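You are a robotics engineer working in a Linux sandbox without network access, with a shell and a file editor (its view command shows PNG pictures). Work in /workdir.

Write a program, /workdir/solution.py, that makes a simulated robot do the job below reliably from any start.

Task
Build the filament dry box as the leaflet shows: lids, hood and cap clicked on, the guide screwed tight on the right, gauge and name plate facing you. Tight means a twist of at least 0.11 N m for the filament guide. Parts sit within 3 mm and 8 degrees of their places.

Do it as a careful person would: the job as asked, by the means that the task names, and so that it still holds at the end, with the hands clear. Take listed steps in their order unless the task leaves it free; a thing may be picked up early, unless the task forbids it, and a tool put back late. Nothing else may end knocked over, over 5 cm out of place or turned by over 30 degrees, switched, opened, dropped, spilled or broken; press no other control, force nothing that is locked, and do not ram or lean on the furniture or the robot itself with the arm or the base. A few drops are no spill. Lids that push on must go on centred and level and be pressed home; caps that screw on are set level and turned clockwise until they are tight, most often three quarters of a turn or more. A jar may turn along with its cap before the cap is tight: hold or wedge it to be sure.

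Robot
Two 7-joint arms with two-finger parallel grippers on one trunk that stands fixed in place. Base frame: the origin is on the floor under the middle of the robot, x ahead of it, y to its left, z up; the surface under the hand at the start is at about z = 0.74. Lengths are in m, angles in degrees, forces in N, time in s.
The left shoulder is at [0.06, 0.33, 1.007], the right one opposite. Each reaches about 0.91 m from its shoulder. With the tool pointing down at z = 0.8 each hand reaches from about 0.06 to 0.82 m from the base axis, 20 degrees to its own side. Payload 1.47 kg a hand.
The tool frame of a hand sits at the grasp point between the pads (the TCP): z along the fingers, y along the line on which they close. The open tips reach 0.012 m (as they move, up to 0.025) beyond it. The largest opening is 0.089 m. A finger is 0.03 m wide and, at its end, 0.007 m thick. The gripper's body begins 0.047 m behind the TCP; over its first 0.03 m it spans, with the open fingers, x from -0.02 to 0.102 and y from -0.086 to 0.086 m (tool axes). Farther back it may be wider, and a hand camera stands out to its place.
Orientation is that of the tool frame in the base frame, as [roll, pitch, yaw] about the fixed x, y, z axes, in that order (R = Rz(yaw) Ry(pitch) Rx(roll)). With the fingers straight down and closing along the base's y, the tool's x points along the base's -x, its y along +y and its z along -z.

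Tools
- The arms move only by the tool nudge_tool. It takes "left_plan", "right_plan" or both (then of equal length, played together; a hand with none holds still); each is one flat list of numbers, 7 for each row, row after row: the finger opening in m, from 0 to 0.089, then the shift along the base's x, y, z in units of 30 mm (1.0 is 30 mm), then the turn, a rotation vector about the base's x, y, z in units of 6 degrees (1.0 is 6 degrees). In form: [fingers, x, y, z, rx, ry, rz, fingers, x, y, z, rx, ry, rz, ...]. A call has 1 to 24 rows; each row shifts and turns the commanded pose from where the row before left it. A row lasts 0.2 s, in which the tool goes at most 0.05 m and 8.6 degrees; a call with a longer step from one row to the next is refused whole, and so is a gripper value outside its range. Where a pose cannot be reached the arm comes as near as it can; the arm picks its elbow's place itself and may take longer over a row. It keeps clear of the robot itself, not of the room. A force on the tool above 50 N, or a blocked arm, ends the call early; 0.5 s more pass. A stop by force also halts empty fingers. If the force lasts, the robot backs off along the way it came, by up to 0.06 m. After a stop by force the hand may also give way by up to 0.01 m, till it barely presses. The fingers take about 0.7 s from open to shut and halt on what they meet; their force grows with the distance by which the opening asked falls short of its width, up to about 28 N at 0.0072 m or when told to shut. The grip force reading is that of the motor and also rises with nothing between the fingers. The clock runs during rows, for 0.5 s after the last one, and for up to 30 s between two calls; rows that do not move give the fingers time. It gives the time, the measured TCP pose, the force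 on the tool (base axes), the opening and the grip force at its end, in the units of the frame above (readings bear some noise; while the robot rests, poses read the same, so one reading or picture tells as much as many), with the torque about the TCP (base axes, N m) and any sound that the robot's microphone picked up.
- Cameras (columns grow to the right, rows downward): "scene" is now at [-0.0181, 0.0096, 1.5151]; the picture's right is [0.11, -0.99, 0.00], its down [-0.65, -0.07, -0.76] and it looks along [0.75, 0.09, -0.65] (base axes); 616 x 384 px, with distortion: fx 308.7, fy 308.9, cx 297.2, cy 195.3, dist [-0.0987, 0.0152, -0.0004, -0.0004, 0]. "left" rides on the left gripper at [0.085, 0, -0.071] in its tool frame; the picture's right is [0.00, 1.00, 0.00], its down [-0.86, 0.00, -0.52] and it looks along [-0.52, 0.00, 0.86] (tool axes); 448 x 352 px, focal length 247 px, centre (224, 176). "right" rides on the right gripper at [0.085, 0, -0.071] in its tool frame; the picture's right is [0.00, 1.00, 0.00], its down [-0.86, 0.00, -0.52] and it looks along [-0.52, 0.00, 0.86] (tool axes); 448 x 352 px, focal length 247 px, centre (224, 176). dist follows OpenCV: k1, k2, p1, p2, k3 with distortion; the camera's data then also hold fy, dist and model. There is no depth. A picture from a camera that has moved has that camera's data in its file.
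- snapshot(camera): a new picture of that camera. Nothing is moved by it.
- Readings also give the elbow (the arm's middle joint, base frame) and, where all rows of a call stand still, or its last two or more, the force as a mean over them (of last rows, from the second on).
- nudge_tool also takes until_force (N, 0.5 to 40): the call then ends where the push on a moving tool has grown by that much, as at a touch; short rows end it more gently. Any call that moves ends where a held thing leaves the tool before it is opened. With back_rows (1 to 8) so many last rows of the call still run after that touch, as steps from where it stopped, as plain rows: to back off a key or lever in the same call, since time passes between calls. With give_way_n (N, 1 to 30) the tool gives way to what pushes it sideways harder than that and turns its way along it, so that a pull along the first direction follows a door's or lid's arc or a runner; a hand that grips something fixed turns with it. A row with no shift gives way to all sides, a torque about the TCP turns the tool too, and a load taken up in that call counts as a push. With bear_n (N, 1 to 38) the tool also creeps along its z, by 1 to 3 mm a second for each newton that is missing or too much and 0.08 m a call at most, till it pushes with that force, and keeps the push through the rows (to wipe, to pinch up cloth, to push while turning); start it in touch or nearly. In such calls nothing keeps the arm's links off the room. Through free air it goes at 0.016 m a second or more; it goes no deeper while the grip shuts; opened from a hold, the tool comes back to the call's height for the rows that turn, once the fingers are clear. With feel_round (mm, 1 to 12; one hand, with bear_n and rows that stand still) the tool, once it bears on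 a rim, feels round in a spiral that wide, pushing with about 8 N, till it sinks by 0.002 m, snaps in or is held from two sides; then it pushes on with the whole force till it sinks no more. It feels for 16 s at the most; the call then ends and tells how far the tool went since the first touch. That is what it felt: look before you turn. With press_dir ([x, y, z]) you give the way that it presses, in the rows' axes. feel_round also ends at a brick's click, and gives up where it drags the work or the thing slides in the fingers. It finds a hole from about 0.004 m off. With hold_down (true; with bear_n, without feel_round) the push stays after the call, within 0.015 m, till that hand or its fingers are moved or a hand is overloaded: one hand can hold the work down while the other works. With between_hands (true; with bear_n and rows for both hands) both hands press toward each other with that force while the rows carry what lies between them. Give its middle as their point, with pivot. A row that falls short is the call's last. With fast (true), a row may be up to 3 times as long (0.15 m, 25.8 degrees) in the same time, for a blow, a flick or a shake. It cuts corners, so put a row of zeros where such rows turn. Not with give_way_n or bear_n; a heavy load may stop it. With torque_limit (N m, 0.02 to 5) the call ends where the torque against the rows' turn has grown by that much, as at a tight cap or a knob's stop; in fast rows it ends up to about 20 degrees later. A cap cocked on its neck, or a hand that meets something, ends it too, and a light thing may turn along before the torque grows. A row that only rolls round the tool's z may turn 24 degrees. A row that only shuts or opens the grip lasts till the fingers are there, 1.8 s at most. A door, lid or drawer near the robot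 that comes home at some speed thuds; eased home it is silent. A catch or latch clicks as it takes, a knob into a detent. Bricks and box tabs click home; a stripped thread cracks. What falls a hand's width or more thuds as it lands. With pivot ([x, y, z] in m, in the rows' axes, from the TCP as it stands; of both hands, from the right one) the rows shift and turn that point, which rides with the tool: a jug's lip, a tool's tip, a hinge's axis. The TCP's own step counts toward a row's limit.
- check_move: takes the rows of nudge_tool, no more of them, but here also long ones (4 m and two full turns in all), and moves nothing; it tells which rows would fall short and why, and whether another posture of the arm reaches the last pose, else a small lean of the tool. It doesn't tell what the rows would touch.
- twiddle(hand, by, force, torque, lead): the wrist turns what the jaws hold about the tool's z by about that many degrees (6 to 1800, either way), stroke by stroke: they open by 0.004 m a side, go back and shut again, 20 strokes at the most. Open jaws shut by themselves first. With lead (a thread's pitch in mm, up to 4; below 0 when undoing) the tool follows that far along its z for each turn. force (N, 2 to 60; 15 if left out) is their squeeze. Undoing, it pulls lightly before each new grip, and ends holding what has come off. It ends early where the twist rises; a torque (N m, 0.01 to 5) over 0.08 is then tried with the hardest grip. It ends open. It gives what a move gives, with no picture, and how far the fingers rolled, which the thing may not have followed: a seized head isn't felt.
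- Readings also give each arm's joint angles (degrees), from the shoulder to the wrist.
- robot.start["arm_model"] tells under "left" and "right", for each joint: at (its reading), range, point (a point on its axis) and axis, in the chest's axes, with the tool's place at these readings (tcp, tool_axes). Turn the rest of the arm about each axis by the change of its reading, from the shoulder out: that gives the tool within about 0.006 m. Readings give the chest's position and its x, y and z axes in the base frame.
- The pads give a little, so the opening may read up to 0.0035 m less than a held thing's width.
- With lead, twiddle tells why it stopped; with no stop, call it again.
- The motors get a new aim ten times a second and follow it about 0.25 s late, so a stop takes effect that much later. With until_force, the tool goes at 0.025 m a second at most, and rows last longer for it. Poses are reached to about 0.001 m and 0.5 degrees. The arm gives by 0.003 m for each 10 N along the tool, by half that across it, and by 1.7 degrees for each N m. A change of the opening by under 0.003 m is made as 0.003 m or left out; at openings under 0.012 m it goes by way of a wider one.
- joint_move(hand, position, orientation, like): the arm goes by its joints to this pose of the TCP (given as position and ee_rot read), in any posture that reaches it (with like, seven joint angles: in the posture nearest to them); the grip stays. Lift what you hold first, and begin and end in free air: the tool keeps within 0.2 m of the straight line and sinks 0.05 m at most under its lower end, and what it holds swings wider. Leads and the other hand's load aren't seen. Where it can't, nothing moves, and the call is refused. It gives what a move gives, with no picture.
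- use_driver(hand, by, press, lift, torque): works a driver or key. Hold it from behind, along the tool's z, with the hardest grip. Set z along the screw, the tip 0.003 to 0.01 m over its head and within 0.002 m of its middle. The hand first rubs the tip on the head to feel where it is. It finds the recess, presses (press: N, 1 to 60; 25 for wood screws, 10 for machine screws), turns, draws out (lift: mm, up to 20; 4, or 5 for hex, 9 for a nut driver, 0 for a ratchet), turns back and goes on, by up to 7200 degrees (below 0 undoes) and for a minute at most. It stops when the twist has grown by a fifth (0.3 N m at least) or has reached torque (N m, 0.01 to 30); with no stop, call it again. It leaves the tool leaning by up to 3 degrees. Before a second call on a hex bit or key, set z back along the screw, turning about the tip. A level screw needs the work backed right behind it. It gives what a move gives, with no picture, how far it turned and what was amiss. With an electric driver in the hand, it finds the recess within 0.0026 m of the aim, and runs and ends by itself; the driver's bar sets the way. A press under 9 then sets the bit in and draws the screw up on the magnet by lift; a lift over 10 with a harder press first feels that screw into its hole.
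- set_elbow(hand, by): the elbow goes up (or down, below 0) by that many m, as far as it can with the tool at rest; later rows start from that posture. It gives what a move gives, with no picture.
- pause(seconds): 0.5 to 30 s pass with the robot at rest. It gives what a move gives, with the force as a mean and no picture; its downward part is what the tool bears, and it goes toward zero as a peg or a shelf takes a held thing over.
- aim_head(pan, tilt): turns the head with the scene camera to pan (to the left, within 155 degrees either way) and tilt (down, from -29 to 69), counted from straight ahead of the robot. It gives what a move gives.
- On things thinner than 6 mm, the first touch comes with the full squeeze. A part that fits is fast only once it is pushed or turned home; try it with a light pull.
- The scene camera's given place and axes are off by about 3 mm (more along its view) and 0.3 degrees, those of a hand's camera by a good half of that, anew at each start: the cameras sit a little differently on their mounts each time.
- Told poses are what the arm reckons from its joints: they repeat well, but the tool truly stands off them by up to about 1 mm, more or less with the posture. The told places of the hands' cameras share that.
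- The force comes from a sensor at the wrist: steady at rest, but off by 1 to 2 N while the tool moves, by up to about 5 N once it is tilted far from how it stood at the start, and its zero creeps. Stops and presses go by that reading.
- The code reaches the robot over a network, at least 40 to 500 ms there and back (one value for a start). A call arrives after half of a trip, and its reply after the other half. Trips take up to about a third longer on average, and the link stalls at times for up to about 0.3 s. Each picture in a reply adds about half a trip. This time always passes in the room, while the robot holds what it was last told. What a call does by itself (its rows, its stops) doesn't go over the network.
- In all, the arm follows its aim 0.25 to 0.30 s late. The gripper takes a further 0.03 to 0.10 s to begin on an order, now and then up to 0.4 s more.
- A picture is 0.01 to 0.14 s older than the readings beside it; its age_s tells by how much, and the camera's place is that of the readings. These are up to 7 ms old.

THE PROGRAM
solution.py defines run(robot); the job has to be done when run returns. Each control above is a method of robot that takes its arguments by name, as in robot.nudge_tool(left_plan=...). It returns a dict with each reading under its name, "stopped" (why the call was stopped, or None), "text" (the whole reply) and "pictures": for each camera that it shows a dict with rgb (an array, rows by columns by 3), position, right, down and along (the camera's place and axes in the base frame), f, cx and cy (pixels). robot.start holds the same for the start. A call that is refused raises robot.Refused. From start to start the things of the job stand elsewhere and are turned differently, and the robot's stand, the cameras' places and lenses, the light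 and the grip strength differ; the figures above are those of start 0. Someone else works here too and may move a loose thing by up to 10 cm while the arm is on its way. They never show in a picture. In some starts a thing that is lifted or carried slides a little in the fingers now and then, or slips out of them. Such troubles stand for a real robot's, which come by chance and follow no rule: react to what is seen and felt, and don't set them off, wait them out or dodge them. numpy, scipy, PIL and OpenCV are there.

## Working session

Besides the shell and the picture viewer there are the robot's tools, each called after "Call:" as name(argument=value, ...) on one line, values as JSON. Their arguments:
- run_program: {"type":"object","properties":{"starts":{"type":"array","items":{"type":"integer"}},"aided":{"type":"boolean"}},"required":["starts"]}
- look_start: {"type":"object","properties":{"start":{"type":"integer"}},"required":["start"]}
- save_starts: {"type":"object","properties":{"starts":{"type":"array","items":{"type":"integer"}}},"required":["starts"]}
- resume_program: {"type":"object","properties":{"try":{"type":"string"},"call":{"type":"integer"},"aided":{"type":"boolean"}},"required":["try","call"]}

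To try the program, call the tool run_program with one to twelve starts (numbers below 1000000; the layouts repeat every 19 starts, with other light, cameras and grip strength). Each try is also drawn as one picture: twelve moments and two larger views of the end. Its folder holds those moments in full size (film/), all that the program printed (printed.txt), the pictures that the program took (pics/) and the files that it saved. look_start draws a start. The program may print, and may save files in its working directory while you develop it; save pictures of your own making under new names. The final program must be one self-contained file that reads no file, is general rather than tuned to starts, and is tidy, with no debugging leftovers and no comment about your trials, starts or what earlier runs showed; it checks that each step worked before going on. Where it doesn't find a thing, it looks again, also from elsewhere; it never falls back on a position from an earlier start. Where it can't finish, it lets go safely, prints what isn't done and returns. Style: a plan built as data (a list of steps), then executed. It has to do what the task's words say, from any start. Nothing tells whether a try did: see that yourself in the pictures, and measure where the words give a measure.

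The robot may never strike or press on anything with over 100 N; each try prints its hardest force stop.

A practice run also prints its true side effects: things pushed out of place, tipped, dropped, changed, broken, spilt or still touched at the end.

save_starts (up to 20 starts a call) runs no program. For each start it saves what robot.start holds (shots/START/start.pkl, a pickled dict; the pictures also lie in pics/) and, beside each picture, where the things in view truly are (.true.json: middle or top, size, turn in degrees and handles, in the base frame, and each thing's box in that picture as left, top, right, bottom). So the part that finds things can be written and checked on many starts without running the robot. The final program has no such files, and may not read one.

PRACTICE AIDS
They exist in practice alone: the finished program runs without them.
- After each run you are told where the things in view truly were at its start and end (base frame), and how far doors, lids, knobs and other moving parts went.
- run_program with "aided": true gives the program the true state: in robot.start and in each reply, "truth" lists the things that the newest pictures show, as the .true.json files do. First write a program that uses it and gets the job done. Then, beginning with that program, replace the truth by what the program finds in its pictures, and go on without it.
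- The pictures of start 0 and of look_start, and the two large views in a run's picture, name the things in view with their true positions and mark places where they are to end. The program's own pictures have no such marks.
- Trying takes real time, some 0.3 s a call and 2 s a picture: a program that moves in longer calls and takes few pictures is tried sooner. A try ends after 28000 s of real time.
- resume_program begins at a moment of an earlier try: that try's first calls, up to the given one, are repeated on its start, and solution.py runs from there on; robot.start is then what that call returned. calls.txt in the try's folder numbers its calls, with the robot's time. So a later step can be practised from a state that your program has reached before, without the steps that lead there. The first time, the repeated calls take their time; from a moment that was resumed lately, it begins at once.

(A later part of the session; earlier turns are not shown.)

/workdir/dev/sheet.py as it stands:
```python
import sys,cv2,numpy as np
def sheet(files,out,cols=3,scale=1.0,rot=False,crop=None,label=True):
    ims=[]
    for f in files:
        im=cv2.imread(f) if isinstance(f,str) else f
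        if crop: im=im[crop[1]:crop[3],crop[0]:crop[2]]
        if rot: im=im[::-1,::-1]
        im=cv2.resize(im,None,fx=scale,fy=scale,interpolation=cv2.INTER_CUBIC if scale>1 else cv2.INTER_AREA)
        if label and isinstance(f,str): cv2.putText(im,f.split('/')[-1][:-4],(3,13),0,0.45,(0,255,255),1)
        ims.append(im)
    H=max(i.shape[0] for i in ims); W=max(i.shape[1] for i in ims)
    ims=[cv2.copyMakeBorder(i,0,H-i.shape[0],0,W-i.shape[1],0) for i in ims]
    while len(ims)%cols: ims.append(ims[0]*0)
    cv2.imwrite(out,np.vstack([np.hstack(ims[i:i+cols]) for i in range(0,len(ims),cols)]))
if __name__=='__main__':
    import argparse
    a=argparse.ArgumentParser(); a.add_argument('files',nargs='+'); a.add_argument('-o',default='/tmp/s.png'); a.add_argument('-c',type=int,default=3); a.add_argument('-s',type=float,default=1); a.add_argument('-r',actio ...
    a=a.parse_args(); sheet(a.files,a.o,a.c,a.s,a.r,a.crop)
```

```bash
cd /workdir; cat src/f_plan.py src/g_arm.py
```

```text
# ---------------------------------------------------------------- planning

Hold = collections.namedtuple("Hold", "hand grasp tool q cost")
Access = collections.namedtuple("Access", "hold opening way")
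Transfer = collections.namedtuple("Transfer", "pick place goal")
HOVER = 0.065
AT_EASE = 0.03
PICK_MARGINS = (0.012, 0.007, 0.004, 0.0025)
PLACE_MARGINS = (0.006, 0.003, 0.0018)
POSTURES = ((0, 20, 0, 90, 0, 50, 0), (10, 50, -15, 90, -130, 60, 0), (-10, 50, 15, 90, 130, 60, 0))


def crowded(points, room, bodies):
    """Whether any of the points comes nearer to a body than its room allows."""
    low, high = points.min(axis=0), points.max(axis=0)
    room = np.broadcast_to(room, len(points))
    for shape, T in bodies:
        centre, reach = apply(T, shape.middle), shape.radius + room.max()
        if (centre + reach > low).all() and (centre - reach < high).all():
            near = np.linalg.norm(points - centre, axis=1) < reach
            if near.any() and (shape.clearance(T, points[near]) < room[near]).any():
                return True
    return False


def hand_hits(tool, gap, bodies, extra=0.0):
    points, room = hand_points(round(gap, 4))
    points = apply(tool, points)
    return bool((points[:, 2] - room - extra < TABLE).any()) or crowded(points, room + extra, bodies)


def between(A, B, share, long_way=False):
    """A pose on the way from A to B: a turn about the vertical, a tilt and a straight shift."""
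    R = B[:3, :3] @ A[:3, :3].T
    yaw = np.degrees(np.arctan2(R[1, 0] - R[0, 1], R[0, 0] + R[1, 1]))
    tilt = twist_between(turn(Z, yaw) @ A, B)
    yaw -= 360 * np.sign(yaw) * long_way
    tilt = turn(Z, -yaw)[:3, :3] @ tilt
    return frame(A[:3, 3] + share * (B[:3, 3] - A[:3, 3]), (turn(Z, share * yaw) @ turn(tilt, share) @ A)[:3, :3])


def pair_cost(pair):
    a, b = pair
    return a.cost + b.cost + np.abs(a.q - b.q).max() / 300


def pairs(picks, places):
    """Holds at two places with the same hand and grasp, cheapest first."""
    return sorted(((a, b) for a in picks for b in places if a.hand == b.hand and a.grasp is b.grasp), key=pair_cost)


def lengthened(chains, stops, start):
    """For each stop (a pose and its holds), the cheapest of the costed chains of stops with that one put before it."""
    onward, longer = {}, []
    for cost, chain in chains:
        for hold in chain[0][1]:
            key = hold.hand, id(hold.grasp)
            onward[key] = min(onward.get(key, (np.inf,)), (cost + hold.cost, chain), key=lambda way: way[0])
    for pose, holds in stops:
        ways = [(hold.cost + cost, chain) for hold in holds for cost, chain in [onward.get((hold.hand, id(hold.grasp)), (0, 0))] if chain]
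        if ways:
            cost, chain = min(ways, key=lambda way: way[0])
            longer.append((cost + 2 * distance(start, pose), [(pose, holds)] + chain))
    return longer


class Planner:
    """Chooses hands, grasps and paths that the arms can reach and that touch nothing.

    A `whim` above zero shifts the costs about, so that a failed step is not tried the same way again.
    """

    def __init__(self, start):
        self.arms = {hand: Kinematics(start, hand) for hand in HANDS}
        self.whim = 0.0

    def postures(self, hand, tools):
        """The easiest posture for each tool pose and its cost, which is infinite out of reach."""
        arm = self.arms[hand]
        best, cost = np.zeros((len(tools), 7)), np.full(len(tools), np.inf)
        out = tools[:, :3, 3] - 0.247 * tools[:, :3, 2] - arm.shoulder
        near = np.linalg.norm(out, axis=1) < 0.72
        level = tools[:, 2, 2] > -0.75
        for rest in POSTURES:
            some = np.flatnonzero(near & (level | (rest is POSTURES[0])))
            if len(some):
                q, ease = arm.postures(tools[some], rest)
                slack = np.minimum(q - arm.low, arm.high - q).min(axis=1)
                price = 0.04 / np.maximum(ease, 1e-9) + 4 / slack + np.abs(q[:, [2, 4, 6]]).sum(axis=1) / 500
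                better = (ease > AT_EASE) & (price < cost[some]) & ~self.too_low(hand, q)
                best[some[better]], cost[some[better]] = q[better], price[better]
        return best, cost + self.whim * (1 + np.sin(40 * self.whim + 2 * arm.side + tools[:, :3, :3].sum(axis=(1, 2)) * 5))

    def too_low(self, hand, q):
        centres, radii = self.arms[hand].balls(q)
        return (centres[..., 2] - radii < TABLE + 0.005).any(axis=1)

    def arm_hits(self, hand, q, bodies):
        centres, radii = self.arms[hand].balls(q)
        return self.too_low(hand, q)[0] or crowded(centres[0], radii, bodies)

    def track(self, hand, q, tools, bodies, least=0.01):
        """The last posture if the arm can follow these poses from q with the `least` ease, else None."""
        for tool in tools:
            found, ease = self.arms[hand].solve(tool[None], q[None], rounds=5)
            if ease[0] < least or np.abs(found[0] - q).max() > 45 or self.arm_hits(hand, found, bodies):
                return None
            q = found[0]
        return q

    def holds(self, kind, poses, grasps):
        """For each pose of a part, the grasps within reach, cheapest first."""
        found, options = [[] for _ in poses], []
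        for grasp, S in itertools.product(grasps, kind.turns):
            tools = np.array(poses) @ S @ grasp.T
            lowest = (tools[:, 2, :3] @ hand_points(round(grasp.width, 4))[0].T).min(axis=1) + tools[:, 2, 3]
            options += [(i, grasp, tools[i]) for i in np.flatnonzero((lowest > TABLE + 0.001) & (tools[:, 2, 2] < 0.05))]
        for hand in HANDS if options else ():
            for (i, grasp, tool), q, cost in zip(options, *self.postures(hand, np.array([o[2] for o in options]))):
                if np.isfinite(cost):
                    lever = np.hypot(*(tool[:3, 3] - apply(poses[i], kind.shape.middle))[:2]) * (kind is SPOOL)
                    found[i].append(Hold(hand, grasp, tool, q, cost + grasp.cost / 2 + 12 * lever))
        return [sorted(holds, key=lambda hold: hold.cost) for holds in found]

    def access(self, hold, body, bodies, margins):
        """The widest opening and a direction in which the empty hand comes to this hold or leaves it."""
        width, tool = hold.grasp.width, hold.tool
        if hand_hits(tool, width + 0.0025, bodies + [body]) or self.arm_hits(hold.hand, hold.q, bodies + [body]):
            return None
        for margin, way in itertools.product(margins, (-tool[:3, 2], Z)):
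            opening = min(OPEN, width + 2 * margin)
            path = [frame(way * d) @ tool for d in np.linspace(0, HOVER, 7)]
            if (not any(hand_hits(T, opening, bodies + [body]) for T in path)
                    and self.track(hold.hand, hold.q, path[3::3], bodies, AT_EASE) is not None):
                return Access(hold, opening, way)
        return None

    def carry(self, hand, q, start, goal, kind, grip, width, bodies):
        """Tool poses that carry a part, low over all in the way, from one tool pose to above another.

        `grip` is the part's frame in the tool's.
        """
        middle = grip @ frame(kind.shape.middle)
        A, B = start @ middle, goal @ middle
        for long_way in (False, True):
            angle = np.linalg.norm(twist_between(A, B))
            if long_way and angle < 100:
                break
            count = int(max(distance(A, B) / 0.02, abs(360 * long_way - angle) / 8)) + 2
            line_of = [between(A, B, share, long_way) for share in np.linspace(0, 1, count)]
            heights = []
            for T in line_of:
                tool = frame((0, 0, min(A[2, 3], B[2, 3]) - T[2, 3])) @ T @ inverse(middle)
                for lift in np.arange(0, 0.35, 0.008):
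                    raised = shift(z=lift) @ tool
                    points = apply(raised @ grip, kind.points)
                    if not (points[:, 2].min() < TABLE + 0.012 or crowded(points, 0.010, bodies)
                            or hand_hits(raised, width, bodies, 0.008)):
                        break
                heights.append(min(A[2, 3], B[2, 3]) + lift)
            heights[0], heights[-1] = max(heights[0], A[2, 3] + 0.012), max(heights[-1], B[2, 3] + 0.012)
            heights = np.minimum(np.maximum.accumulate(heights), np.maximum.accumulate(heights[::-1])[::-1])
            last = heights[-1]
            heights = ndimage.maximum_filter1d(heights, 3)
            path = [shift(z=z - T[2, 3]) @ T @ inverse(middle) for z, T in zip(np.r_[heights, last], line_of + [B])]
            if self.track(hand, q, [between(start, path[0], 0.5)] + path + [goal], bodies) is not None:
                return path
        return None

    def transfer(self, kind, start, goal, picks, places, bodies, tries=12):
        """The cheapest pair of holds that takes a part from `start` to `goal` in one grasp."""
        known = {}

        def access(hold, T, margins):
            if id(hold) not in known:
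                known[id(hold)] = self.access(hold, (kind.shape, T), bodies, margins)
            return known[id(hold)]

        for a, b in pairs(picks, places):
            place = access(b, goal, PLACE_MARGINS)
            pick = place and access(a, start, PICK_MARGINS)
            if pick:
                grip = inverse(a.grasp.T)
                if self.carry(a.hand, a.q, a.tool, b.tool, kind, grip, a.grasp.width, bodies) is not None:
                    return Transfer(pick, place, goal)
                tries -= 1
                if tries == 0:
                    break
        return None

    def route(self, kind, start, goal, bodies, spots=(), spare=()):
        """The first transfer on the way to the goal, which may lead by some of the free `spots`."""
        picks, places = self.holds(kind, [start, goal], [*kind.grasps, *spare])
        direct = self.transfer(kind, start, goal, picks, places, bodies)
        if direct or not spots:
            return direct
        picks = self.usable(picks, (kind.shape, start), bodies, PICK_MARGINS)
        places = self.usable(places, (kind.shape, goal), bodies, PLACE_MARGINS)
        if not picks or not places:
            return None
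        grasps = list({id(grasp): grasp for grasp in [hold.grasp for hold in picks + places] + list(spare)}.values())
        stops, chains = list(zip(spots, self.holds(kind, spots, grasps))), [(0.0, [(goal, places)])]
        for _ in range(4 if spare else 1):
            chains = lengthened(chains, stops, start)
            options = [(cost + pair_cost(pair), chain) for cost, chain in chains for pair in pairs(picks, chain[0][1])[:1]]
            for _, chain in sorted(options, key=lambda option: option[0])[:40]:
                legs = (self.transfer(kind, A, B, a, b, bodies, 3) for (A, a), (B, b) in zip([(start, picks)] + chain, chain))
                first = next(legs)
                if first and all(legs):
                    return first
        return None

    def usable(self, holds, body, bodies, margins):
        """The best hold of each grasp and hand that can be come at."""
        found = {}
        for hold in holds:
            key = hold.hand, id(hold.grasp)
            if key not in found and len(found) < 12 and self.access(hold, body, bodies, margins):
                found[key] = hold
        return list(found.values())

    def haul(self, kind, start, goal, bodies, spots, fits):
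        """A slide over the table to a place from which there is a route to the goal."""
        centre = apply(start, kind.shape.middle)
        moves = [(shift(x, y) @ about(centre, Z, a) @ start, 4 * np.hypot(x, y) + abs(a) / 150)
                 for x in np.arange(-0.18, 0.01, 0.03) for y in np.arange(-0.12, 0.13, 0.04) for a in range(-90, 91, 18)]
        moves = [(T, effort) for T, effort in moves if fits(T)]
        poses = [T for T, _ in moves]
        picks = self.usable(self.holds(kind, [start], kind.hauls)[0], (kind.shape, start), bodies, PICK_MARGINS[:2])
        options = [(pair_cost(pair) + later[0].cost * 2 + effort, T, pair)
                   for (T, effort), holds, later in zip(moves, self.holds(kind, poses, kind.hauls),
                                                       self.holds(kind, poses, kind.grasps))
                   for pair in pairs(picks, holds)[:1] if later] if picks and moves else []
        for _, T, (a, b) in sorted(options, key=lambda option: option[0])[:150]:
            path = [between(start, T, share) for share in np.linspace(0, 1, 10)]
            tools = [P @ a.grasp.T for P in path]
            place = self.access(b, (kind.shape, T), bodies, PICK_MARGINS[:2])
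            if (place and not any(crowded(apply(P, kind.points), 0.004, bodies) for P in path[1:])
                    and not any(hand_hits(tool, a.grasp.width, bodies) for tool in tools)
                    and self.track(a.hand, a.q, tools, bodies) is not None and self.route(kind, T, goal, bodies, spots)):
                return Transfer(self.access(a, (kind.shape, start), bodies, PICK_MARGINS), place, T)
        return None


# ---------------------------------------------------------------- the arms

STILL = (np.zeros(3), np.zeros(3))
TIGHT = 0.11


class Arm:
    """One arm with its fingers and camera. Both arms share `state`, the robot's last readings."""

    def __init__(self, robot, hand, state, shoulder):
        self.robot, self.hand, self.state, self.shoulder = robot, hand, state, shoulder
        self.opening = OPEN
        self.mount, self.table = MOUNT, None
        self.snaps, self.pops = 0, 0

    def reading(self, name):
        return np.array(self.state[f"{self.hand}_{name}"], float)

    @property
    def pose(self):
        return frame(self.reading("position"), Rotation.from_euler("xyz", self.reading("ee_rot"), degrees=True).as_matrix())

    @property
    def q(self):
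        return self.reading("joint angles")

    @property
    def gap(self):
        return float(self.reading("finger_gap"))

    def call(self, control, **arguments):
        try:
            reply = getattr(self.robot, control)(**arguments)
        except self.robot.Refused as refusal:
            raise Trouble(f"the {self.hand} arm refused a move: {refusal}") from refusal
        self.state.update(reply)
        heard = str(reply.get("heard"))
        self.snaps += "snap" in heard or "click" in heard
        self.pops += "pop" in heard
        return reply["stopped"]

    def nudge(self, steps, **options):
        """Plays rows of (shift, turn). True if they ended at the touch or twist that `options` ask for."""
        rows = [float(v) for move, spin in steps for v in (self.opening, *np.divide(move, 0.03), *np.divide(spin, 6))]
        stopped = self.call("nudge_tool", **{f"{self.hand}_plan": rows}, **options)
        if stopped and "as much as was asked" not in stopped:
            raise Trouble(f"the {self.hand} arm was {stopped}")
        return bool(stopped)

    def follow(self, poses, stride=0.03, rest=2, **options):
        steps = []
        for A, B in zip([self.pose] + list(poses), poses):
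            move, spin = B[:3, 3] - A[:3, 3], twist_between(A, B)
            count = int(max(np.linalg.norm(move) / stride, np.linalg.norm(spin) / 7)) + 1
            steps += [(move / count, spin / count)] * count
        steps += [STILL] * rest
        return any(self.nudge(steps[k:k + 24], **options) for k in range(0, len(steps), 24))

    def settle(self, pose):
        """Goes to a pose near by and works off what is left of the way."""
        for _ in range(2):
            self.follow([pose], 0.015)
            if distance(self.pose, pose) < 0.0008:
                return
        if distance(self.pose, pose) > 0.003:
            raise Trouble(f"the {self.hand} arm falls short")

    def jump(self, pose, q):
        euler = Rotation.from_matrix(pose[:3, :3]).as_euler("xyz", degrees=True)
        stopped = self.call("joint_move", hand=self.hand, position=pose[:3, 3].tolist(),
                            orientation=euler.tolist(), like=np.round(q, 1).tolist())
        if stopped:
            raise Trouble(f"the {self.hand} arm was {stopped}")

    def fingers(self, opening):
        self.opening = float(np.clip(opening, 0, OPEN))
        self.nudge([STILL] * 2)

    def holds(self, width):
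        return width - 0.005 < self.gap < width + 0.003 and self.reading("finger_force") > 8

    def look(self):
        view = View(self.robot.snapshot(camera=self.hand)["pictures"][self.hand])
        return view.moved(self.pose @ self.mount, [(finger_shape(self.gap), self.pose)])

    def calibrate(self, views):
        """Finds where the camera sits from the finger tips in its views, and gives those views corrected."""
        fit = Fitter([view.moved(MOUNT) for view in views], finger_outline(self.gap), frame(),
                     [slide(axis, 0.005) for axis in MOUNT[:3, :3].T]).best()
        before, self.mount, self.table = self.mount, inverse(fit.T) @ MOUNT, table_colour(views)
        return [view.moved(view.T @ inverse(before) @ self.mount, view.blockers) for view in views]

    def load(self):
        """The force and torque on the tool at rest."""
        self.call("pause", seconds=0.5)
        return self.reading("force"), self.reading("torque")

    def lower(self, depth, wiggle):
        """Sets a held thing down by about `depth`, with a `wiggle` where it catches. Gives the way left."""
        zero, floor, force = self.load()[0], self.pose[2, 3] - depth, np.zeros(3)
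        for radius in (0.0007, 0.0012, 0.0018, 0.0018) * wiggle + (None,):
            if force[2] < 1.5:
                self.follow([shift(z=floor - 0.004 - self.pose[2, 3]) @ self.pose], 0.003, until_force=2.5)
                force = self.load()[0] - zero
            if self.pose[2, 3] - floor < 0.0018 or radius is None:
                break
            ring = radius * np.array([(0, 0, 0)] + [Y, -X, -Y, X, Y, -X, -Y] + [(0, 0, 0)])
            sway = np.outer((0, 1, 1, -1, -1, 1, -1, 0, 0), Z)
            lean = 0.0003 * force * [1, 1, 0] - 0.001 * (3.5 - force[2]) * Z
            self.nudge([(lean, 0 * Z), *zip(np.diff(ring, axis=0), np.diff(sway, axis=0))] + [STILL] * 3)
            force = self.reading("force") - zero
        return self.pose[2, 3] - floor

    def press(self, depth, limit):
        """Goes down by `depth`, or until it bears `limit` newtons or something snaps, and eases off again.

        Under load the arm bends away from its shoulder; each step makes up for that and yields sideways.
        True if it bore the whole force.
        """
        zero, snaps, floor = self.load()[0], self.snaps, self.pose[2, 3] - depth
        if not self.follow([shift(z=-depth) @ self.pose], 0.003, until_force=3):
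            return False
        touch, total = self.pose, np.zeros(3)
        inward = unit((self.shoulder - touch[:3, 3]) * [1, 1, 0])
        force = self.load()[0] - zero
        while force[2] < limit and self.pose[2, 3] > floor and self.snaps == snaps:
            down = np.clip((limit - force[2]) / 1200, 0.001, 0.004)
            move = 0.0003 * force * [1, 1, 0] + down * (0.25 * inward * (force[2] > 2) - Z)
            self.nudge([(move, 0 * Z)] + [STILL] * 3)
            total, force = total + move, self.reading("force") - zero
        self.nudge([((self.pose[:3, 3] - touch[:3, 3] - total) / 3, 0 * Z)] * 3 + [STILL] * 2)
        return force[2] >= limit

    def swing(self, centre, angle, aside=(0, 0, 0)):
        """Turns the hand about the vertical through `centre`."""
        count = int(abs(angle) / 5) + 1
        points = [apply(about(centre, Z, a), self.pose[:3, 3]) for a in np.linspace(0, angle, count + 1)]
        self.nudge([(move + np.divide(aside, count), Z * angle / count) for move in np.diff(points, axis=0)] + [STILL] * 3)

    def twist(self, centre):
        """The torque on the tool about the vertical through `centre`."""
        return (self.reading("torque") + np.cross(self.pose[:3, 3] - centre, self.reading("force")))[2]

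    def tighten(self, centre, angle, width):
        """Grips a screw-on part and turns it clockwise by up to `angle`, yielding sideways. True if it is tight."""
        free_force, free_twist = self.load()[0], self.twist(centre)
        self.fingers(width - 0.012)
        if not self.holds(width):
            raise Trouble("the grip for screwing failed")
        twists = [0.0] * 4
        while angle > 0 and twists[-1] < 2.7 * TIGHT and np.mean(twists[-4:]) < 2 * TIGHT:
            step = min(angle, 9.0 if max(twists[-2:]) < TIGHT else 2.5)
            self.swing(centre, -step, 0.00012 * (self.reading("force") - free_force))
            twists.append(self.twist(centre) - free_twist)
            angle -= step
        return twists[-1] >= 2.7 * TIGHT or np.mean(twists[-4:]) >= 2 * TIGHT
```

```bash
cd /workdir; grep -v '^   #' runs/026_start70/log.txt | cut -c1-220 | tail -n +120 | head -40; sed -n 340,358p runs/026_start70/calls.txt | cut -c1-260; python3 dev/sheet.py runs/026_start70/{344_locate_gaug,349_held_gaug,371_locate_gaug}.jpg runs/026_start70/exam_367*.jpg -o /tmp/s.png -c 2 -s 1
```

```text
 #398 found roller m0 [539.2  14.2 762.5] err [ 0.2 -0.8 -0.5] tilt 90/90 yaw -0.4
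 #398 found roller m0 [556.6  82.  762.5] err [-0.4  0.  -0.5] tilt 90/90 yaw -0.1
 #398 found roller rack m0 [546.1  48.8 751.5] err [-1.9 -0.2  0.5] tilt 0/0 yaw -0.2
 #398 found pot m0 [714.1 421.8 759.8] err [-0.9 -0.2 -0.2] tilt 0/0
 #398 found pot m0 [504.3 373.6 759.8] err [-0.7 -0.4 -0.2] tilt 0/0
 #398 found pot m0 [624.5 201.3 759.8] err [-1.5  0.3 -0.2] tilt 0/0
 #398 found lid m0 [592.6 397.  745.4] err [-1.4 -0.   0.4] tilt 0/0
 #398 found lid m0 [512.  194.9 745.4] err [-1.  -0.1  0.4] tilt 0/0
 #398 found lid m0 [562.3 176.9 745.4] err [-1.7 -0.1  0.4] tilt 0/0
 #398 found guide m0 [ 490.9 -213.3  753. ] err [-1.1 -0.3  0. ] tilt 90/90
 #398 found cap m0 [ 672.3 -371.8  748. ] err [-1.7  0.2  0. ] tilt 0/0
 #398 found name plate m0 [ 549.9 -101.2  752. ] err [-1.1 -0.2  0. ] tilt 0/0 yaw 179.7
 #398 found gauge m0 [ 900.4 -115.4  756. ] err [563.4  86.6 749. ] tilt 90/0 yaw 61.8
 #398 stock cpu 61 foot err [-1.4 -0.1 -0.2] tilt 0/0 yaw -0.1 unsure ['gauge']
340 701.0 s nudge_tool
341 701.1 s snapshot
342 706.4 s nudge_tool
343 710.0 s nudge_tool
344 710.1 s snapshot
345 711.5 s nudge_tool
346 712.7 s nudge_tool
347 713.9 s nudge_tool
348 717.9 s nudge_tool
349 718.0 s snapshot
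350 719.4 s nudge_tool
351 720.5 s pause
352 722.9 s nudge_tool
353 724.0 s pause
354 725.2 s nudge_tool
355 727.2 s nudge_tool
356 730.1 s nudge_tool
357 730.1 s snapshot
358 731.8 s nudge_tool
```

View /tmp/s.png

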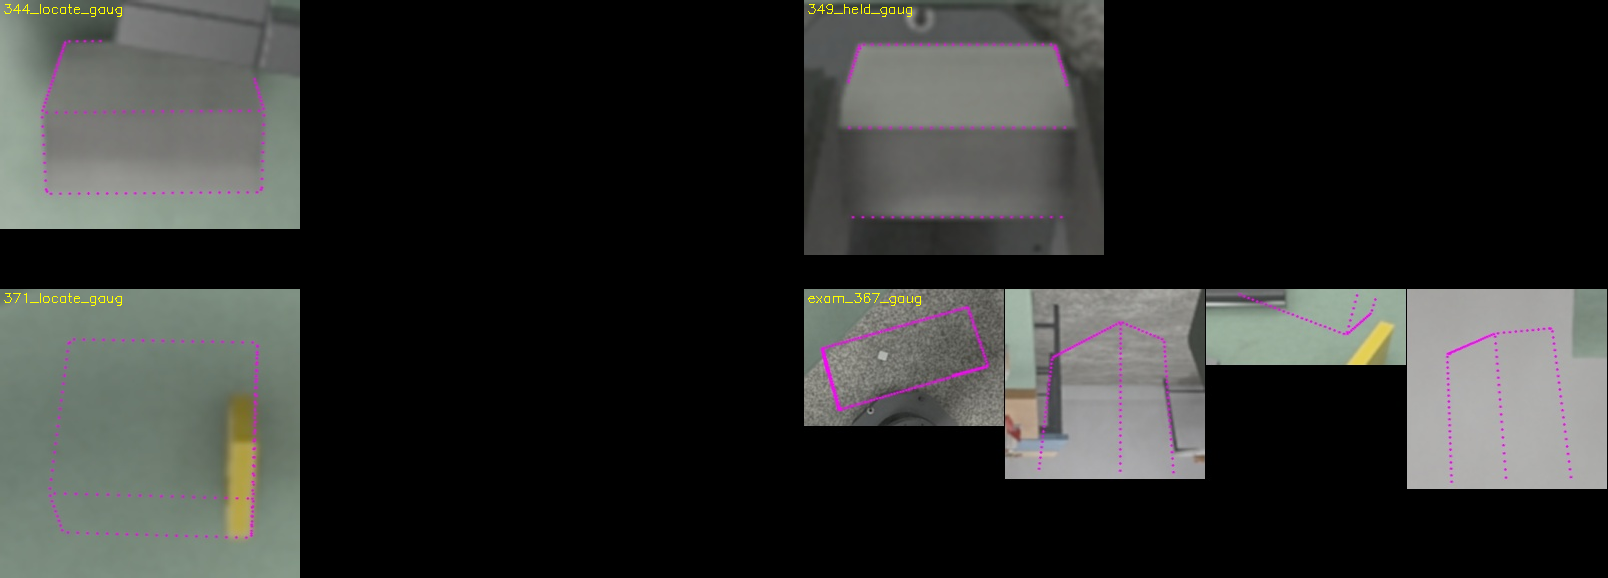

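```bash
cd /workdir; cat dev/m_flip.py; cat dev/aid.py; grep -n '#35[0-6]' runs/026_start70/log.txt | cut -c1-300
```

```text
def main(job):
    job.survey()
    for kind,rest in ((LID,LID.rests[2]),(CAP,CAP.rests[2]),(POT,POT.rests[2]),(GUIDE,GUIDE.rests[1]),(PLATE,PLATE.rests[1]),(GAUGE,GAUGE.rests[0]@about(GAUGE.shape.middle,Y,180))):
        try:
            th=[t for t in job.things if t.kind is kind][0]
            def exam():
                T=th.T
                try: job.examine(th)
                except Trouble as t: print(t)
                if kind.axis is Z and T[:3,2]@th.T[:3,2]<0.8: print('WRONG'); th.T=T
                if kind in MARKED: job.read_face(th)
            exam()
            goal=sum(itertools.islice(job.spots(th,[rest],0.08),1),[])[0]
            for i in range(5):
                print('== flip',kind.name); done=job.move(th,goal); exam()
                if done: break
        except Trouble as t: print(t,'; looking again'); job.back_off()
    job.survey()

# ================================================================ development aids
import pickle,time,sys,traceback,base64,zlib,types
np.set_printoptions(precision=1,suppress=True,linewidth=200)
LOG=dict(n=0,last=[],t=0,all=[],h='left',fits=[],drop=None,finds=[]); KINDS_BY={k.name:k for k,_ in INVENTORY}; SAVE=True
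def bright(im,g=0.6): return (255*(np.clip(im,0,255)/255.)**g).astype(np.uint8)
def overlay(view,items,pad=12,others=(),g=0.6,size=300):
    pts=[view.project(apply(T,o.points)) for o,T in ((Outline(view,shape,T,others),T) for shape,T in items) if len(o.points)]
    uv=np.vstack(pts) if pts else np.array([[0,0],[447,351]])
    a=np.maximum(uv.min(0)-pad,0).astype(int); b=np.minimum(uv.max(0)+pad,view.rgb.shape[1::-1]).astype(int); zoom=size/max(b-a)
    im=cv2.resize(bright(view.rgb[a[1]:b[1],a[0]:b[0],::-1],g),None,fx=zoom,fy=zoom,interpolation=cv2.INTER_CUBIC)
    for u in (uv-a+0.5)*zoom-0.5: cv2.circle(im,(int(u[0]*16),int(u[1]*16)),11,(255,0,255),-1,cv2.LINE_AA,4)
    return im
class Spy:
    def __init__(s,r): s._r=r; s.start=r.start; s.Refused=r.Refused; LOG['last']=r.start.get('truth',[])
    def __getattr__(s,name):
        def f(**k):
            fake=False
            if LOG['drop'] is not None and name=='nudge_tool':
                key=[a for a in k if a.endswith('_plan')][0]; rows=np.reshape(k[key],(-1,7)); i=min(int(LOG['drop']*(len(rows)-3)),len(rows)-3); LOG['drop']=None
                rows=rows[:i+4]; rows[i:,0]=min(OPEN,rows[0,0]+0.03); k[key]=rows.ravel().tolist(); fake=True; LOG['arm'].opening=rows[-1,0]
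            LOG['n']+=1; r=getattr(s._r,name)(**k)
            if fake: r={**r,'stopped':'FAKE DROP'}
            if name=='snapshot': LOG['last']=r.get('truth',[]); LOG['all']=(LOG['all']+[LOG['last']])[-11:]; return r
            h=k.get('hand') or ('left' if 'left_plan' in k else 'right' if 'right_plan' in k else None); LOG['t']=r['time_s']
            st=('STOP' if 'as much as was asked' in r['stopped'] else '!!'+r['stopped'][:200]) if r['stopped'] else ''
            if h: LOG['h']=h
            h=LOG.get('h','left')
            print(f"   #{LOG['n']} {name[:5]} {h[0]} t{r['time_s']:.0f} p",np.array(r[h+'_position'])*1000,'F',r[h+'_force'],'M',r[h+'_torque'],'g',r[h+'_finger_gap'],r[h+'_finger_force'],st,'HEARD '+str(r['heard']) if 'heard' in r else '','q',np.round(r[h+'_joint angles']).astype(int))
            return r
        return f
def off(kind,T,truth=None):
    c=[(np.linalg.norm(t['centre']-apply(T,kind.shape.middle)),i,t) for i,t in enumerate(truth or LOG['last']) if NAMES.get(t['name'])==kind.name]
    if not c: return ''
    t=min(c)[2]; K,U=true_pose(t); tilt=angle_between(T[:3,:3]@(X if kind.axis is X else Z),Z)
    return f"err {(apply(T,kind.shape.middle)-t['centre'])*1000} tilt {t['tilt']}/{tilt:.0f}"+('' if kind.axis is Z else f" yaw {wrap(heading(T[:3,1])-heading(U[:3,1]),180 if kind.axis is X or kind is RACK else 360):.1f}")
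def pack(v): return dict(rgb=np.clip(np.rint(v.rgb),0,255).astype(np.uint8),T=v.T,K=v.K,dist=v.dist,fingers=[(max(s.T[1,3]-s.half[1] for s in sh.solids[::4])*2,T) for sh,T in v.blockers])
def world(job): return [(t.kind.name,t.T,{a:b for a,b in t.__dict__.items() if a not in('kind','T')}) for t in job.things]
def around(cls,name):
    def deco(f):
        g=getattr(cls,name); setattr(cls,name,lambda self,*a,**k:f(types.MethodType(g,self),self,*a,**k))
    return deco
@around(Fitter,'best')
def _(g,self): fit=g(); LOG['fits']=LOG['fits'][-1:]+[fit]; return fit
def seen(self,what,thing,arm,view,fit,ref,extra=''):
    n=LOG['n']; k=thing.kind; T=fit.T
    print(f" #{n} {what} {k.name} moved",(T[:3,3]-ref[:3,3])*1000,twist_between(ref,T),f"s{fit.score:.2f}/{fit.share:.2f} L{likeness([self.sight(thing,arm,view)],k.shape,T):.2f}",off(k,T),extra)
    cv2.imwrite(f'{n:03d}_{what}_{k.name[:4]}.jpg',overlay(view,[(k.shape,T)],others=self.bodies(thing) if what=='locate' else ()))
    if SAVE: pickle.dump(dict(view=pack(view),pose=T,ref=ref,truth=LOG['last'],things=world(self),i=self.things.index(thing),table=arm.table),open(f'{n:03d}_{what}_{k.name[:4]}.pkl','wb'))
@around(Bench,'locate')
def _(g,self,thing,arm,view,*a):
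    try: return g(thing,arm,view,*a)
    finally: seen(self,'locate',thing,arm,view,LOG['fits'][-1],thing.T)
@around(Bench,'locate_held')
def _(g,self,thing,arm,view,grip):
    r=g(thing,arm,view,grip); slid=LOG['fits'][-1].T is thing.T
    seen(self,'held',thing,arm,view,LOG['fits'][-1 if slid else -2],arm.pose@grip,'SLID' if slid else ''); return r
@around(Job,'plan')
def _(g,self,thing,goal,bodies):
    t=time.process_time(); r=g(thing,goal,bodies); k=thing.kind; t=time.process_time()-t
    if not r: print(f" #{LOG['n']} plan {k.name} NONE cpu {t:.0f}",thing.centre*1000); save_state(self); return r
    h=r.pick.hold; print(f" #{LOG['n']} plan {k.name} {h.hand[0]}{[x is h.grasp for x in k.grasps+k.spare+list(k.hauls)].index(True)} lean {angle_between(h.tool[:3,2],-Z):.0f}/{angle_between(r.place.hold.tool[:3,2],-Z):.0f} open {r.pick.opening:.3f}/{r.place.opening:.3f} q",h.q.round().astype(int),'to',r.goal[:3,3]*1000,'' if r.goal is goal else f'VIA tilt {angle_between(r.goal[:3,2],Z):.0f}',f'cpu {t:.0f}'); return r
@around(Arm,'lower')
def _(g,self,*a,**k): r=g(*a,**k); print(f" #{LOG['n']} down left {r*1000:.1f}"); return r
@around(Job,'confirm')
def _(g,self,thing,arm,step):
    try: return g(thing,arm,step)
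    finally: print(f" #{LOG['n']} result {thing.kind.name}",(inverse(self.foot.T)@thing.T)[:3,3]*1000,thing.seat)
@around(Bench,'read_face')
def _(g,self,thing,*a,**k):
    T=thing.T; g(thing,*a,**k); print(f" #{LOG['n']} face {thing.kind.name} marked {thing.faced} turned",twist_between(T,thing.T),off(thing.kind,thing.T))
@around(Search,'best')
def _(g,self,count):
    LOG['sights']=self.sights
    for T in g(count): print(f" #{LOG['n']} found {self.kind.name} m0",apply(T,self.kind.shape.middle)*1000,off(self.kind,T,sum(LOG['all'][-len(self.sights):],[]))); yield T
def tables(job,sights): return [job.arms['left'].table if s.hand=='left' else job.arms['right'].table for s in sights if hasattr(s,'hand')]
@around(Patches,'__init__')
def _(g,self,view,table): g(view,table); self.table=table
@around(Bench,'examine')
def _(g,self,thing):
    print(f" #{LOG['n']} examine {thing.kind.name}"); ref=thing.T; LOG['sights']=[]
    try: g(thing)
    finally:
        S=LOG['sights']; n=LOG['n']
        if S:
            pickle.dump(dict(views=[pack(s.view) for s in S],tables=[s.table for s in S],truth=sum(LOG['all'][-len(S):],[]),things=world(self),i=self.things.index(thing),ref=ref),open(f'exam_{n:03d}_{thing.kind.name[:4]}.pkl','wb'))
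            ims=[overlay(s.view,[(thing.kind.shape,thing.T)],20,self.bodies(thing),size=200) for s in S]
            cv2.imwrite(f'exam_{n:03d}_{thing.kind.name[:4]}.jpg',np.hstack([cv2.copyMakeBorder(i,0,201-i.shape[0],0,201-i.shape[1],0) for i in ims]))
@around(Bench,'take_stock')
def _(g,self,sights):
    pickle.dump(dict(views=[pack(s.view) for s in sights],tables=[s.table for s in sights],truth=sum(LOG['all'],[]),things=world(self)),open(f'survey_{LOG["n"]:03d}.pkl','wb'))
    t=time.process_time(); before=[x for x in self.things if x.seat]; g(sights)
    print(f" #{LOG['n']} stock cpu {time.process_time()-t:.0f} foot",off(FOOT,self.foot.T,sum(LOG['all'],[])),'unsure',[x.kind.name for x in self.things if not x.sure and not x.seat],*['UNSEATED '+x.kind.name for x in before if x not in self.things],*['MISSING '+k.name for k,c in INVENTORY if sum(x.kind is k for x in self.things)<c])
def stepped(g,self,step):
    self.arms['left'].load(); print('==',step.action,step.kind.name,LOG['n'],LOG['t'],f'cpu {time.process_time():.0f}'); save_state(self); return g(step)
for _n in ('place','click','screw'): around(Job,_n)(stepped)
@around(Arm,'tighten')
def _(g,self,*a): r=g(*a); print('  twists',r); return r
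def save_state(job):
    st={a:b for a,b in job.robot.start.items() if a!='truth'}; st['pictures']={}
    open(f'state_{LOG["n"]:03d}.pkl','wb').write(zlib.compress(pickle.dumps(dict(start=st,n=LOG['n'],things=world(job),fx=[T for _,T in job.holders],ground=job.ground.__dict__,surveys=job.surveys,arms={h:(a.mount,a.opening,a.table) for h,a in job.arms.items()}))))
def make_things(L):
    out=[]
    for n,T,*r in L:
        t=Thing(KINDS_BY[n],T,True); out.append(t)
        if len(r)==1: t.__dict__.update(r[0])
        else: t.seat,t.fast=r[:2]; t.faced|=r[2]
    return out
def restore(blob,robot=None):
    d=pickle.loads(zlib.decompress(blob)); robot=robot or types.SimpleNamespace(start={}); now=robot.start; robot.start=d['start']; LOG['n']=globals().get('STATE_N',d['n'])
    job=Job(robot); job.arms['left'].state.update(now); job.surveys=d['surveys']; job.things=make_things(d['things'])
    job.ground=Ground.__new__(Ground); job.ground.__dict__.update(d['ground']); job.holders=[(SPOOL_HOLDER,T) for T in d['fx']]
    for h,(m,o,t) in d['arms'].items(): job.arms[h].mount,job.arms[h].opening,job.arms[h].table=m,o,t
    return job
def main(job):
    job.carry_out(PLAN); left=job.left(PLAN); print('LEFT',[(s.action,s.kind.name) for s in left]); print('LEFT',len(left),file=sys.__stdout__)
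def run(robot):
    out=sys.stdout; sys.stdout=open('log.txt','w',buffering=1); robot=Spy(robot)
    try:
        if 'STATE' in globals():
            job=restore(base64.b64decode(STATE),robot)
            if not globals().get('RESURVEY'): job.survey=lambda:job.__dict__.pop('survey'); job.back_off=lambda:job.__dict__.pop('back_off')
        else: job=Job(robot)
        main(job)
    except Exception: traceback.print_exc(file=sys.stdout); print(traceback.format_exc()[-300:],file=out)
    finally: sys.stdout=out
375:   #350 nudge r t719 p [445.1 -49.7 804.6] F [0.4, -0.3, -0.1] M [0.06, 0.05, 0.0] g 0.0339 27.8   q [ 67  13 -29 138  -9  20  48]
376:   #351 pause r t720 p [445.1 -49.7 804.6] F [0.4, -0.3, -0.1] M [0.05, 0.05, -0.01] g 0.0339 28.0   q [ 67  13 -29 138  -9  20  48]
377:   #352 nudge r t723 p [445.1 -49.6 785.1] F [0.6, -0.4, 0.0] M [0.07, 0.09, 0.01] g 0.0339 28.7   q [ 66  16 -28 138  -8  16  48]
378:   #353 pause r t724 p [445.1 -49.6 785.2] F [0.6, -0.4, 0.0] M [0.07, 0.08, 0.01] g 0.0339 27.8   q [ 66  16 -28 138  -8  16  48]
379: #353 down left -3.5
380:   #354 nudge r t725 p [445.1 -49.6 785.2] F [0.6, -0.4, 0.1] M [0.06, 0.08, 0.0] g 0.0459 0.1  HEARD thud q [ 66  16 -28 138  -8  16  48]
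381:   #355 nudge r t727 p [427.3 -49.6 848.2] F [0.3, -0.2, -0.2] M [0.04, 0.02, 0.0] g 0.0459 0.1   q [ 71   3 -31 139 -17  27  55]
382: #355 examine gauge
383:   #356 nudge r t730 p [410.5  -9.4 826.5] F [0.5, -0.3, -0.1] M [0.08, 0.05, -0.03] g 0.0888 0.1   q [ 84  18 -34 125 -20  45 111]
```

```bash
cd /workdir; cat src/e_work.py
```

```text
# ---------------------------------------------------------------- finding things by their colours

HUES = {RED: -4, ORANGE: -56, YELLOW: -82, GREEN: -149, TEAL: 180, BLUE: 135}
BARE_CHROMA = np.array([-0.18, -0.14])


def table_colour(views):
    """The logarithm of the table's colour in the pictures of one camera."""
    points = np.array([(x, y, TABLE) for x in np.arange(0.55, 0.9, 0.01) for y in np.arange(-0.5, 0.5, 0.01)])
    return np.median(np.vstack([np.log(view.colours(view.project(points)[:, None])[view.shows(points), 0] + 6)
                                for view in views]), axis=0)


class Patches:
    """A view sorted into colours. Things that have been found claim their pixels and hide what is lower."""

    def __init__(self, view, table):
        self.view = view
        light = np.log(view.rgb + 6) - table
        away = light[..., [0, 2]] - light[..., [1]]
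        chroma, level = away + BARE_CHROMA, light.mean(axis=2)
        strength, unlike = np.linalg.norm(chroma, axis=2), np.linalg.norm(away, axis=2)
        hue = np.degrees(np.arctan2(chroma[..., 1:], chroma[..., :1]))
        self.labels = np.select([(strength > 0.36) & (unlike > 0.25), unlike < strength, level > 0, level > -0.45],
                                [np.array(list(HUES))[np.abs(wrap(hue - list(HUES.values()))).argmin(axis=2)],
                                 BARE, WHITE, GREY], DARK).astype(np.uint16)
        self.cover = np.zeros(level.shape, np.float32)
        for shape, T in view.blockers:
            self.claim(shape, T, np.inf)

    def polygon(self, solid, T, origin=0):
        return cv2.convexHull(np.rint((self.view.project(apply(T, solid.corners)) - origin) * 16).astype(np.int32))

    def claim(self, shape, T, height=None):
        for solid in shape.solids:
            if (solid.colour or height) and apply(inverse(self.view.T) @ T, solid.T[:3, 3])[2] > 0.01:
                mask = cv2.fillConvexPoly(np.zeros(self.cover.shape, np.uint8), self.polygon(solid, T), 1, shift=4)
                mask = (cv2.dilate(mask, np.ones((7, 7))) > 0) & (bool(height) | (self.labels & solid.colour > 0))
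                self.labels[mask] = 0
                self.cover[mask] = np.maximum(self.cover[mask], height or apply(T, solid.corners)[:, 2].max())

    def mask(self, colour):
        return cv2.morphologyEx((self.labels & colour > 0).astype(np.uint8), cv2.MORPH_OPEN, np.ones((3, 3)))

    def blobs(self, colour, z, least):
        """Where the patches of a colour lie if they are at the level z, given their least area there."""
        _, _, stats, centres = cv2.connectedComponentsWithStats(self.mask(colour))
        points = self.view.on_level(centres, z)[1:]
        areas = stats[1:, cv2.CC_STAT_AREA] * ((points - self.view.eye) ** 2).sum(axis=1) / self.view.K[0, 0] ** 2
        return points[(areas > least) & (areas < 60 * least)]

    def compare(self, shape, T):
        """For each colour of a shape: the pixels that agree with it, those that could, and all of them."""
        uv = self.view.project(apply(T, shape.corners))
        low, high = np.floor(uv.min(axis=0)).astype(int) - 12, np.ceil(uv.max(axis=0)).astype(int) + 12
        a, b = np.maximum(low, 0), np.minimum(high, self.labels.shape[::-1])
        if (b - a < 13).any() or (high - low > 1500).any():
            return np.zeros((len(shape.colours), 3))
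        drawn, eye = np.zeros((high - low)[::-1], np.uint16), apply(inverse(T), self.view.eye)
        allowed = drawn.copy()
        for solid in sorted(shape.coloured, key=lambda solid: -abs(eye[2] - solid.T[2, 3])):
            polygon = self.polygon(solid, T, low)
            cv2.fillConvexPoly(drawn, polygon, solid.colour, shift=4)
            cv2.fillConvexPoly(allowed, polygon, solid.tints, shift=4)
        window, part = np.s_[a[1]:b[1], a[0]:b[0]], np.s_[a[1] - low[1]:b[1] - low[1], a[0] - low[0]:b[0] - low[0]]
        labels, plain = self.labels[window], self.cover[window] < apply(T, shape.middle)[2]
        agree, counts = labels & allowed[part] > 0, []
        for colour, tints in shape.colours.items():
            own = drawn == colour
            near = cv2.dilate(own[part].astype(np.uint8), np.ones((17, 17))) > 0
            counts.append(((own[part] & agree).sum(),
                           (own[part] & plain).sum() + (near & ~agree & (labels & tints > 0)).sum(), own.sum()))
        return np.array(counts, float)


def likeness(sights, shape, T):
    """How well a shape fills the patches of its colours, from 0 to 1."""
    counts = np.array([sight.compare(shape, T) for sight in sights])
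    agree, could = (counts[..., :2] / (counts[..., 2:] + 10)).sum(axis=0).T
    return float(np.mean(agree / (could + 0.4)))


def climb(sights, shape, T, shifts, turns, sizes=(4, 2, 1)):
    """Shifts and turns a shape along and about the given axes for as long as its likeness grows."""
    score = likeness(sights, shape, T)
    for size in sizes:
        for _ in range(8):
            before = score
            for axis, is_turn in [(a, False) for a in shifts] + [(a, True) for a in turns]:
                for sign in (size, -size):
                    step = sign * (0.001 + shape.radius / 50)
                    moved = (about(apply(T, shape.middle), axis, 3 * sign) if is_turn else frame(axis * step)) @ T
                    better = likeness(sights, shape, moved)
                    if better > score:
                        T, score = moved, better
                        break
            if score < before + 0.002:
                break
    return score, T


def nearest_sights(sights, point):
    showing = [sight for sight in sights if sight.view.shows(point)[0]]
    return sorted(showing, key=lambda sight: np.linalg.norm(sight.view.eye - point))[:4]


def apart(points):
    """The points, less those that lie close to an earlier one."""
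    kept = []
    for point in points:
        if all(np.linalg.norm(point - other) > 0.02 for other in kept):
            kept.append(point)
    return kept


Find = collections.namedtuple("Find", "score T sights adrift")


class Search:
    """Finds things of one kind, first by the patches of their most telling colour and then by their edges.

    If they may have been `upset`, it looks for them in any pose.
    """

    def __init__(self, sights, kind, ground, bodies, upset):
        self.sights, self.kind, self.ground, self.bodies, self.upset = sights, kind, ground, bodies, upset
        self.colour = kind.shape.coloured[0].colour
        corners = np.vstack([solid.corners for solid in kind.shape.coloured if solid.colour == self.colour])
        self.mark, self.least = corners.mean(axis=0), np.prod(np.sort(np.ptp(corners, axis=0))[:2]) * 0.25

    def at(self, point, attitudes, adrift):
        """The likeliest poses near those that put the telling colour at a point."""
        near, shape = nearest_sights(self.sights, point), self.kind.shape
        if not near:
            return []
        poses = [frame(point) @ frame(R=R[:3, :3]) @ frame(-self.mark) for R in attitudes]
        scores = np.array([likeness(near, shape, T) for T in poses])
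        peaks = (scores >= np.roll(scores, 1)) & (scores >= np.roll(scores, -1)) & (scores > max(0.1, 0.6 * scores.max()))
        shifts, turns = ([X, Y, Z], [X, Y, Z]) if adrift else ([X, Y], [Z] * (len(poses) > 1))
        return [Find(*climb(near, shape, poses[k], shifts, turns), near, adrift)
                for k in np.argsort(-scores * peaks)[:min(2 + 2 * adrift, peaks.sum())]]

    def resting(self, rests):
        """Where such things may lie on the table."""
        for rest in rests:
            z, yaws = apply(rest, self.mark)[2], (0,) if self.kind.stands_round(rest) else self.kind.yaws
            points = np.vstack([sight.blobs(self.colour, z, self.least) for sight in self.sights])
            for point in apart(points[self.ground.is_open(points)]):
                yield from self.at(point, [turn(Z, yaw) @ rest for yaw in yaws], False)

    def adrift(self):
        """Where such things may lie on or against others: at points that have their colour in most views."""
        heights = TABLE + np.arange(0.004, 0.2, 0.003)
        rays = [point + np.outer((heights - TABLE) / (sight.view.eye[2] - TABLE), sight.view.eye - point)
                for sight in self.sights for point in sight.blobs(self.colour, TABLE, self.least)]
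        if not rays:
            return
        rays, agree, could = np.array(rays), 0, 0
        for sight in self.sights:
            uv, seen = sight.view.project(rays.reshape(-1, 3)), sight.view.shows(rays.reshape(-1, 3))
            mask = cv2.GaussianBlur(sight.mask(self.colour).astype(np.float32), (0, 0), 4)
            agree, could = agree + seen * sight.view.colours(uv.reshape(len(rays), -1, 2), mask).ravel(), could + seen
        votes = (agree / (could + 2)).reshape(len(rays), -1) * self.ground.is_open(rays)
        best = [rays[k, votes[k].argmax()] for k in np.argsort(-votes.max(axis=1)) if votes[k].max() > 0.2]
        spins = (0,) if self.kind.axis is not None else self.kind.yaws[::2]
        attitudes = [turn(Z, yaw) @ turn(Y, tilt) @ turn(Z, spin)
                     for spin in spins for tilt in range(15, 180, 30) for yaw in range(0, 360, 30)]
        for point in apart(best)[:4]:
            yield from self.at(point, attitudes, True)

    def sharpened(self, find):
        """A find fitted to the edges, and scored by them and by how usual it is."""
        kind, T, views = self.kind, find.T, [sight.view for sight in find.sights[:4 if self.upset else 2]]
        if find.adrift:
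            for reach in (1.0, 0.5):
                fit = Fitter(views, kind.shape, T, [slide(axis, 0.004 * reach) for axis in (X, Y, Z)],
                             [swivel(axis, 10 * reach) for axis in (X, Y, Z)], self.bodies).best()
                T = fit.T
        else:
            reach = 0.004 + kind.shape.radius / 12
            wide = [slide(X, reach), slide(Y, reach)] + [swivel(Z, 8)] * (not kind.stands_round(T))
            fit = Fitter(views, kind.shape, T, wide, others=self.bodies).best()
        odds = (1.0 if fit.T[2, 2] > 0.9 else 0.95) * (0.85 if find.adrift else 1.0)
        return find._replace(score=np.sqrt(fit.score) * odds, T=kind.levelled(fit.T))

    def best(self, count):
        """The poses of up to `count` things, whose pixels it claims."""
        kind, finds = self.kind, []
        others = [rest for rest in kind.rests if not any(np.allclose(rest, T) for T in kind.usual)]
        sources = (self.resting(kind.usual + others), self.adrift()) if self.upset else (self.resting(kind.usual),)
        for rough in sources if count else ():
            rough = sorted((f for f in rough if self.ground.is_open(apply(f.T, kind.shape.middle))), key=lambda f: -f.score)
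            finds += [self.sharpened(f) for f in rough[:4 * count + 2] if f.score > max(0.2, 0.5 * rough[0].score)]
        for _ in range(count):
            merit, T = max(((f.score * likeness(f.sights, kind.shape, f.T), f.T) for f in finds),
                           key=lambda pair: pair[0], default=(0, None))
            if merit < 0.15:
                return
            for sight in self.sights:
                sight.claim(kind.shape, T)
            yield T


class Ground:
    """A map of the table: how far it goes, and how high the clutter stands that is no part of the job."""

    CELL, CORNER, SIZE = 0.01, np.array([0.2, -1.0]), (120, 200)
    middle, radius = np.array([0.8, 0.0, TABLE]), 1.5

    def __init__(self, sights):
        self.cells = np.dstack([np.dstack(np.indices(self.SIZE)) * self.CELL + self.CORNER, np.full(self.SIZE, TABLE)])
        bare = cv2.morphologyEx((self.votes(sights, 0.0)[0] > 0).astype(np.uint8), cv2.MORPH_OPEN, np.ones((5, 5)))
        _, pieces, stats, _ = cv2.connectedComponentsWithStats(bare)
        rim = cv2.convexHull(cv2.findNonZero((pieces == 1 + stats[1:, cv2.CC_STAT_AREA].argmax()).astype(np.uint8)))
        self.table = cv2.fillConvexPoly(np.zeros(self.SIZE, np.uint8), rim, 1) > 0
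        self.open, self.top = self.table, np.zeros(self.SIZE)

    def votes(self, sights, height):
        """How many views see bare table through each cell at this height, and how many see something unknown."""
        points, bare, unknown = self.cells.reshape(-1, 3) + height * Z, 0, 0
        for sight in sights:
            uv = np.rint(sight.view.project(points)).astype(int)
            inside = ((uv >= 0) & (uv < sight.labels.shape[::-1])).all(axis=1)
            labels = sight.labels[uv[:, 1] * inside, uv[:, 0] * inside] * inside
            bare, unknown = bare + (labels == BARE), unknown + (labels > BARE)
        return bare.reshape(self.SIZE), unknown.reshape(self.SIZE)

    def shut_out_furniture(self, sights):
        """Rules out broad stretches where no table shows, like the leaflet with its pictures of the parts."""
        bare, unknown = self.votes(sights, 0.0)
        self.open = self.table & ~ndimage.binary_opening(((bare == 0) & (unknown > 0)) | ~self.table, np.ones((11, 11)))

    def add_clutter(self, sights, bodies):
        bare, unknown = self.votes(sights, 0.0)
        standing = ndimage.binary_erosion(self.table) & (bare == 0) & (unknown > 0)
        for shape, T in bodies:
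            standing &= shape.clearance(T, self.cells) > 0.025
        standing = ndimage.binary_opening(standing, np.ones((3, 3)))
        for height in np.arange(0.02, 0.31, 0.02):
            self.top[ndimage.binary_dilation(standing, np.ones((3, 3)))] = TABLE + height
            standing &= self.votes(sights, height)[0] == 0

    def index(self, points):
        cell = np.clip(np.rint((points[..., :2] - self.CORNER) / self.CELL), 0, np.array(self.SIZE) - 1).astype(int)
        return cell[..., 0], cell[..., 1]

    def is_open(self, points):
        return self.open[self.index(points)]

    def clearance(self, _, points):
        return points[..., 2] - self.top[self.index(points)]

    @staticmethod
    def hides(_, eye, points, grow):
        return np.zeros(len(points), bool)
```

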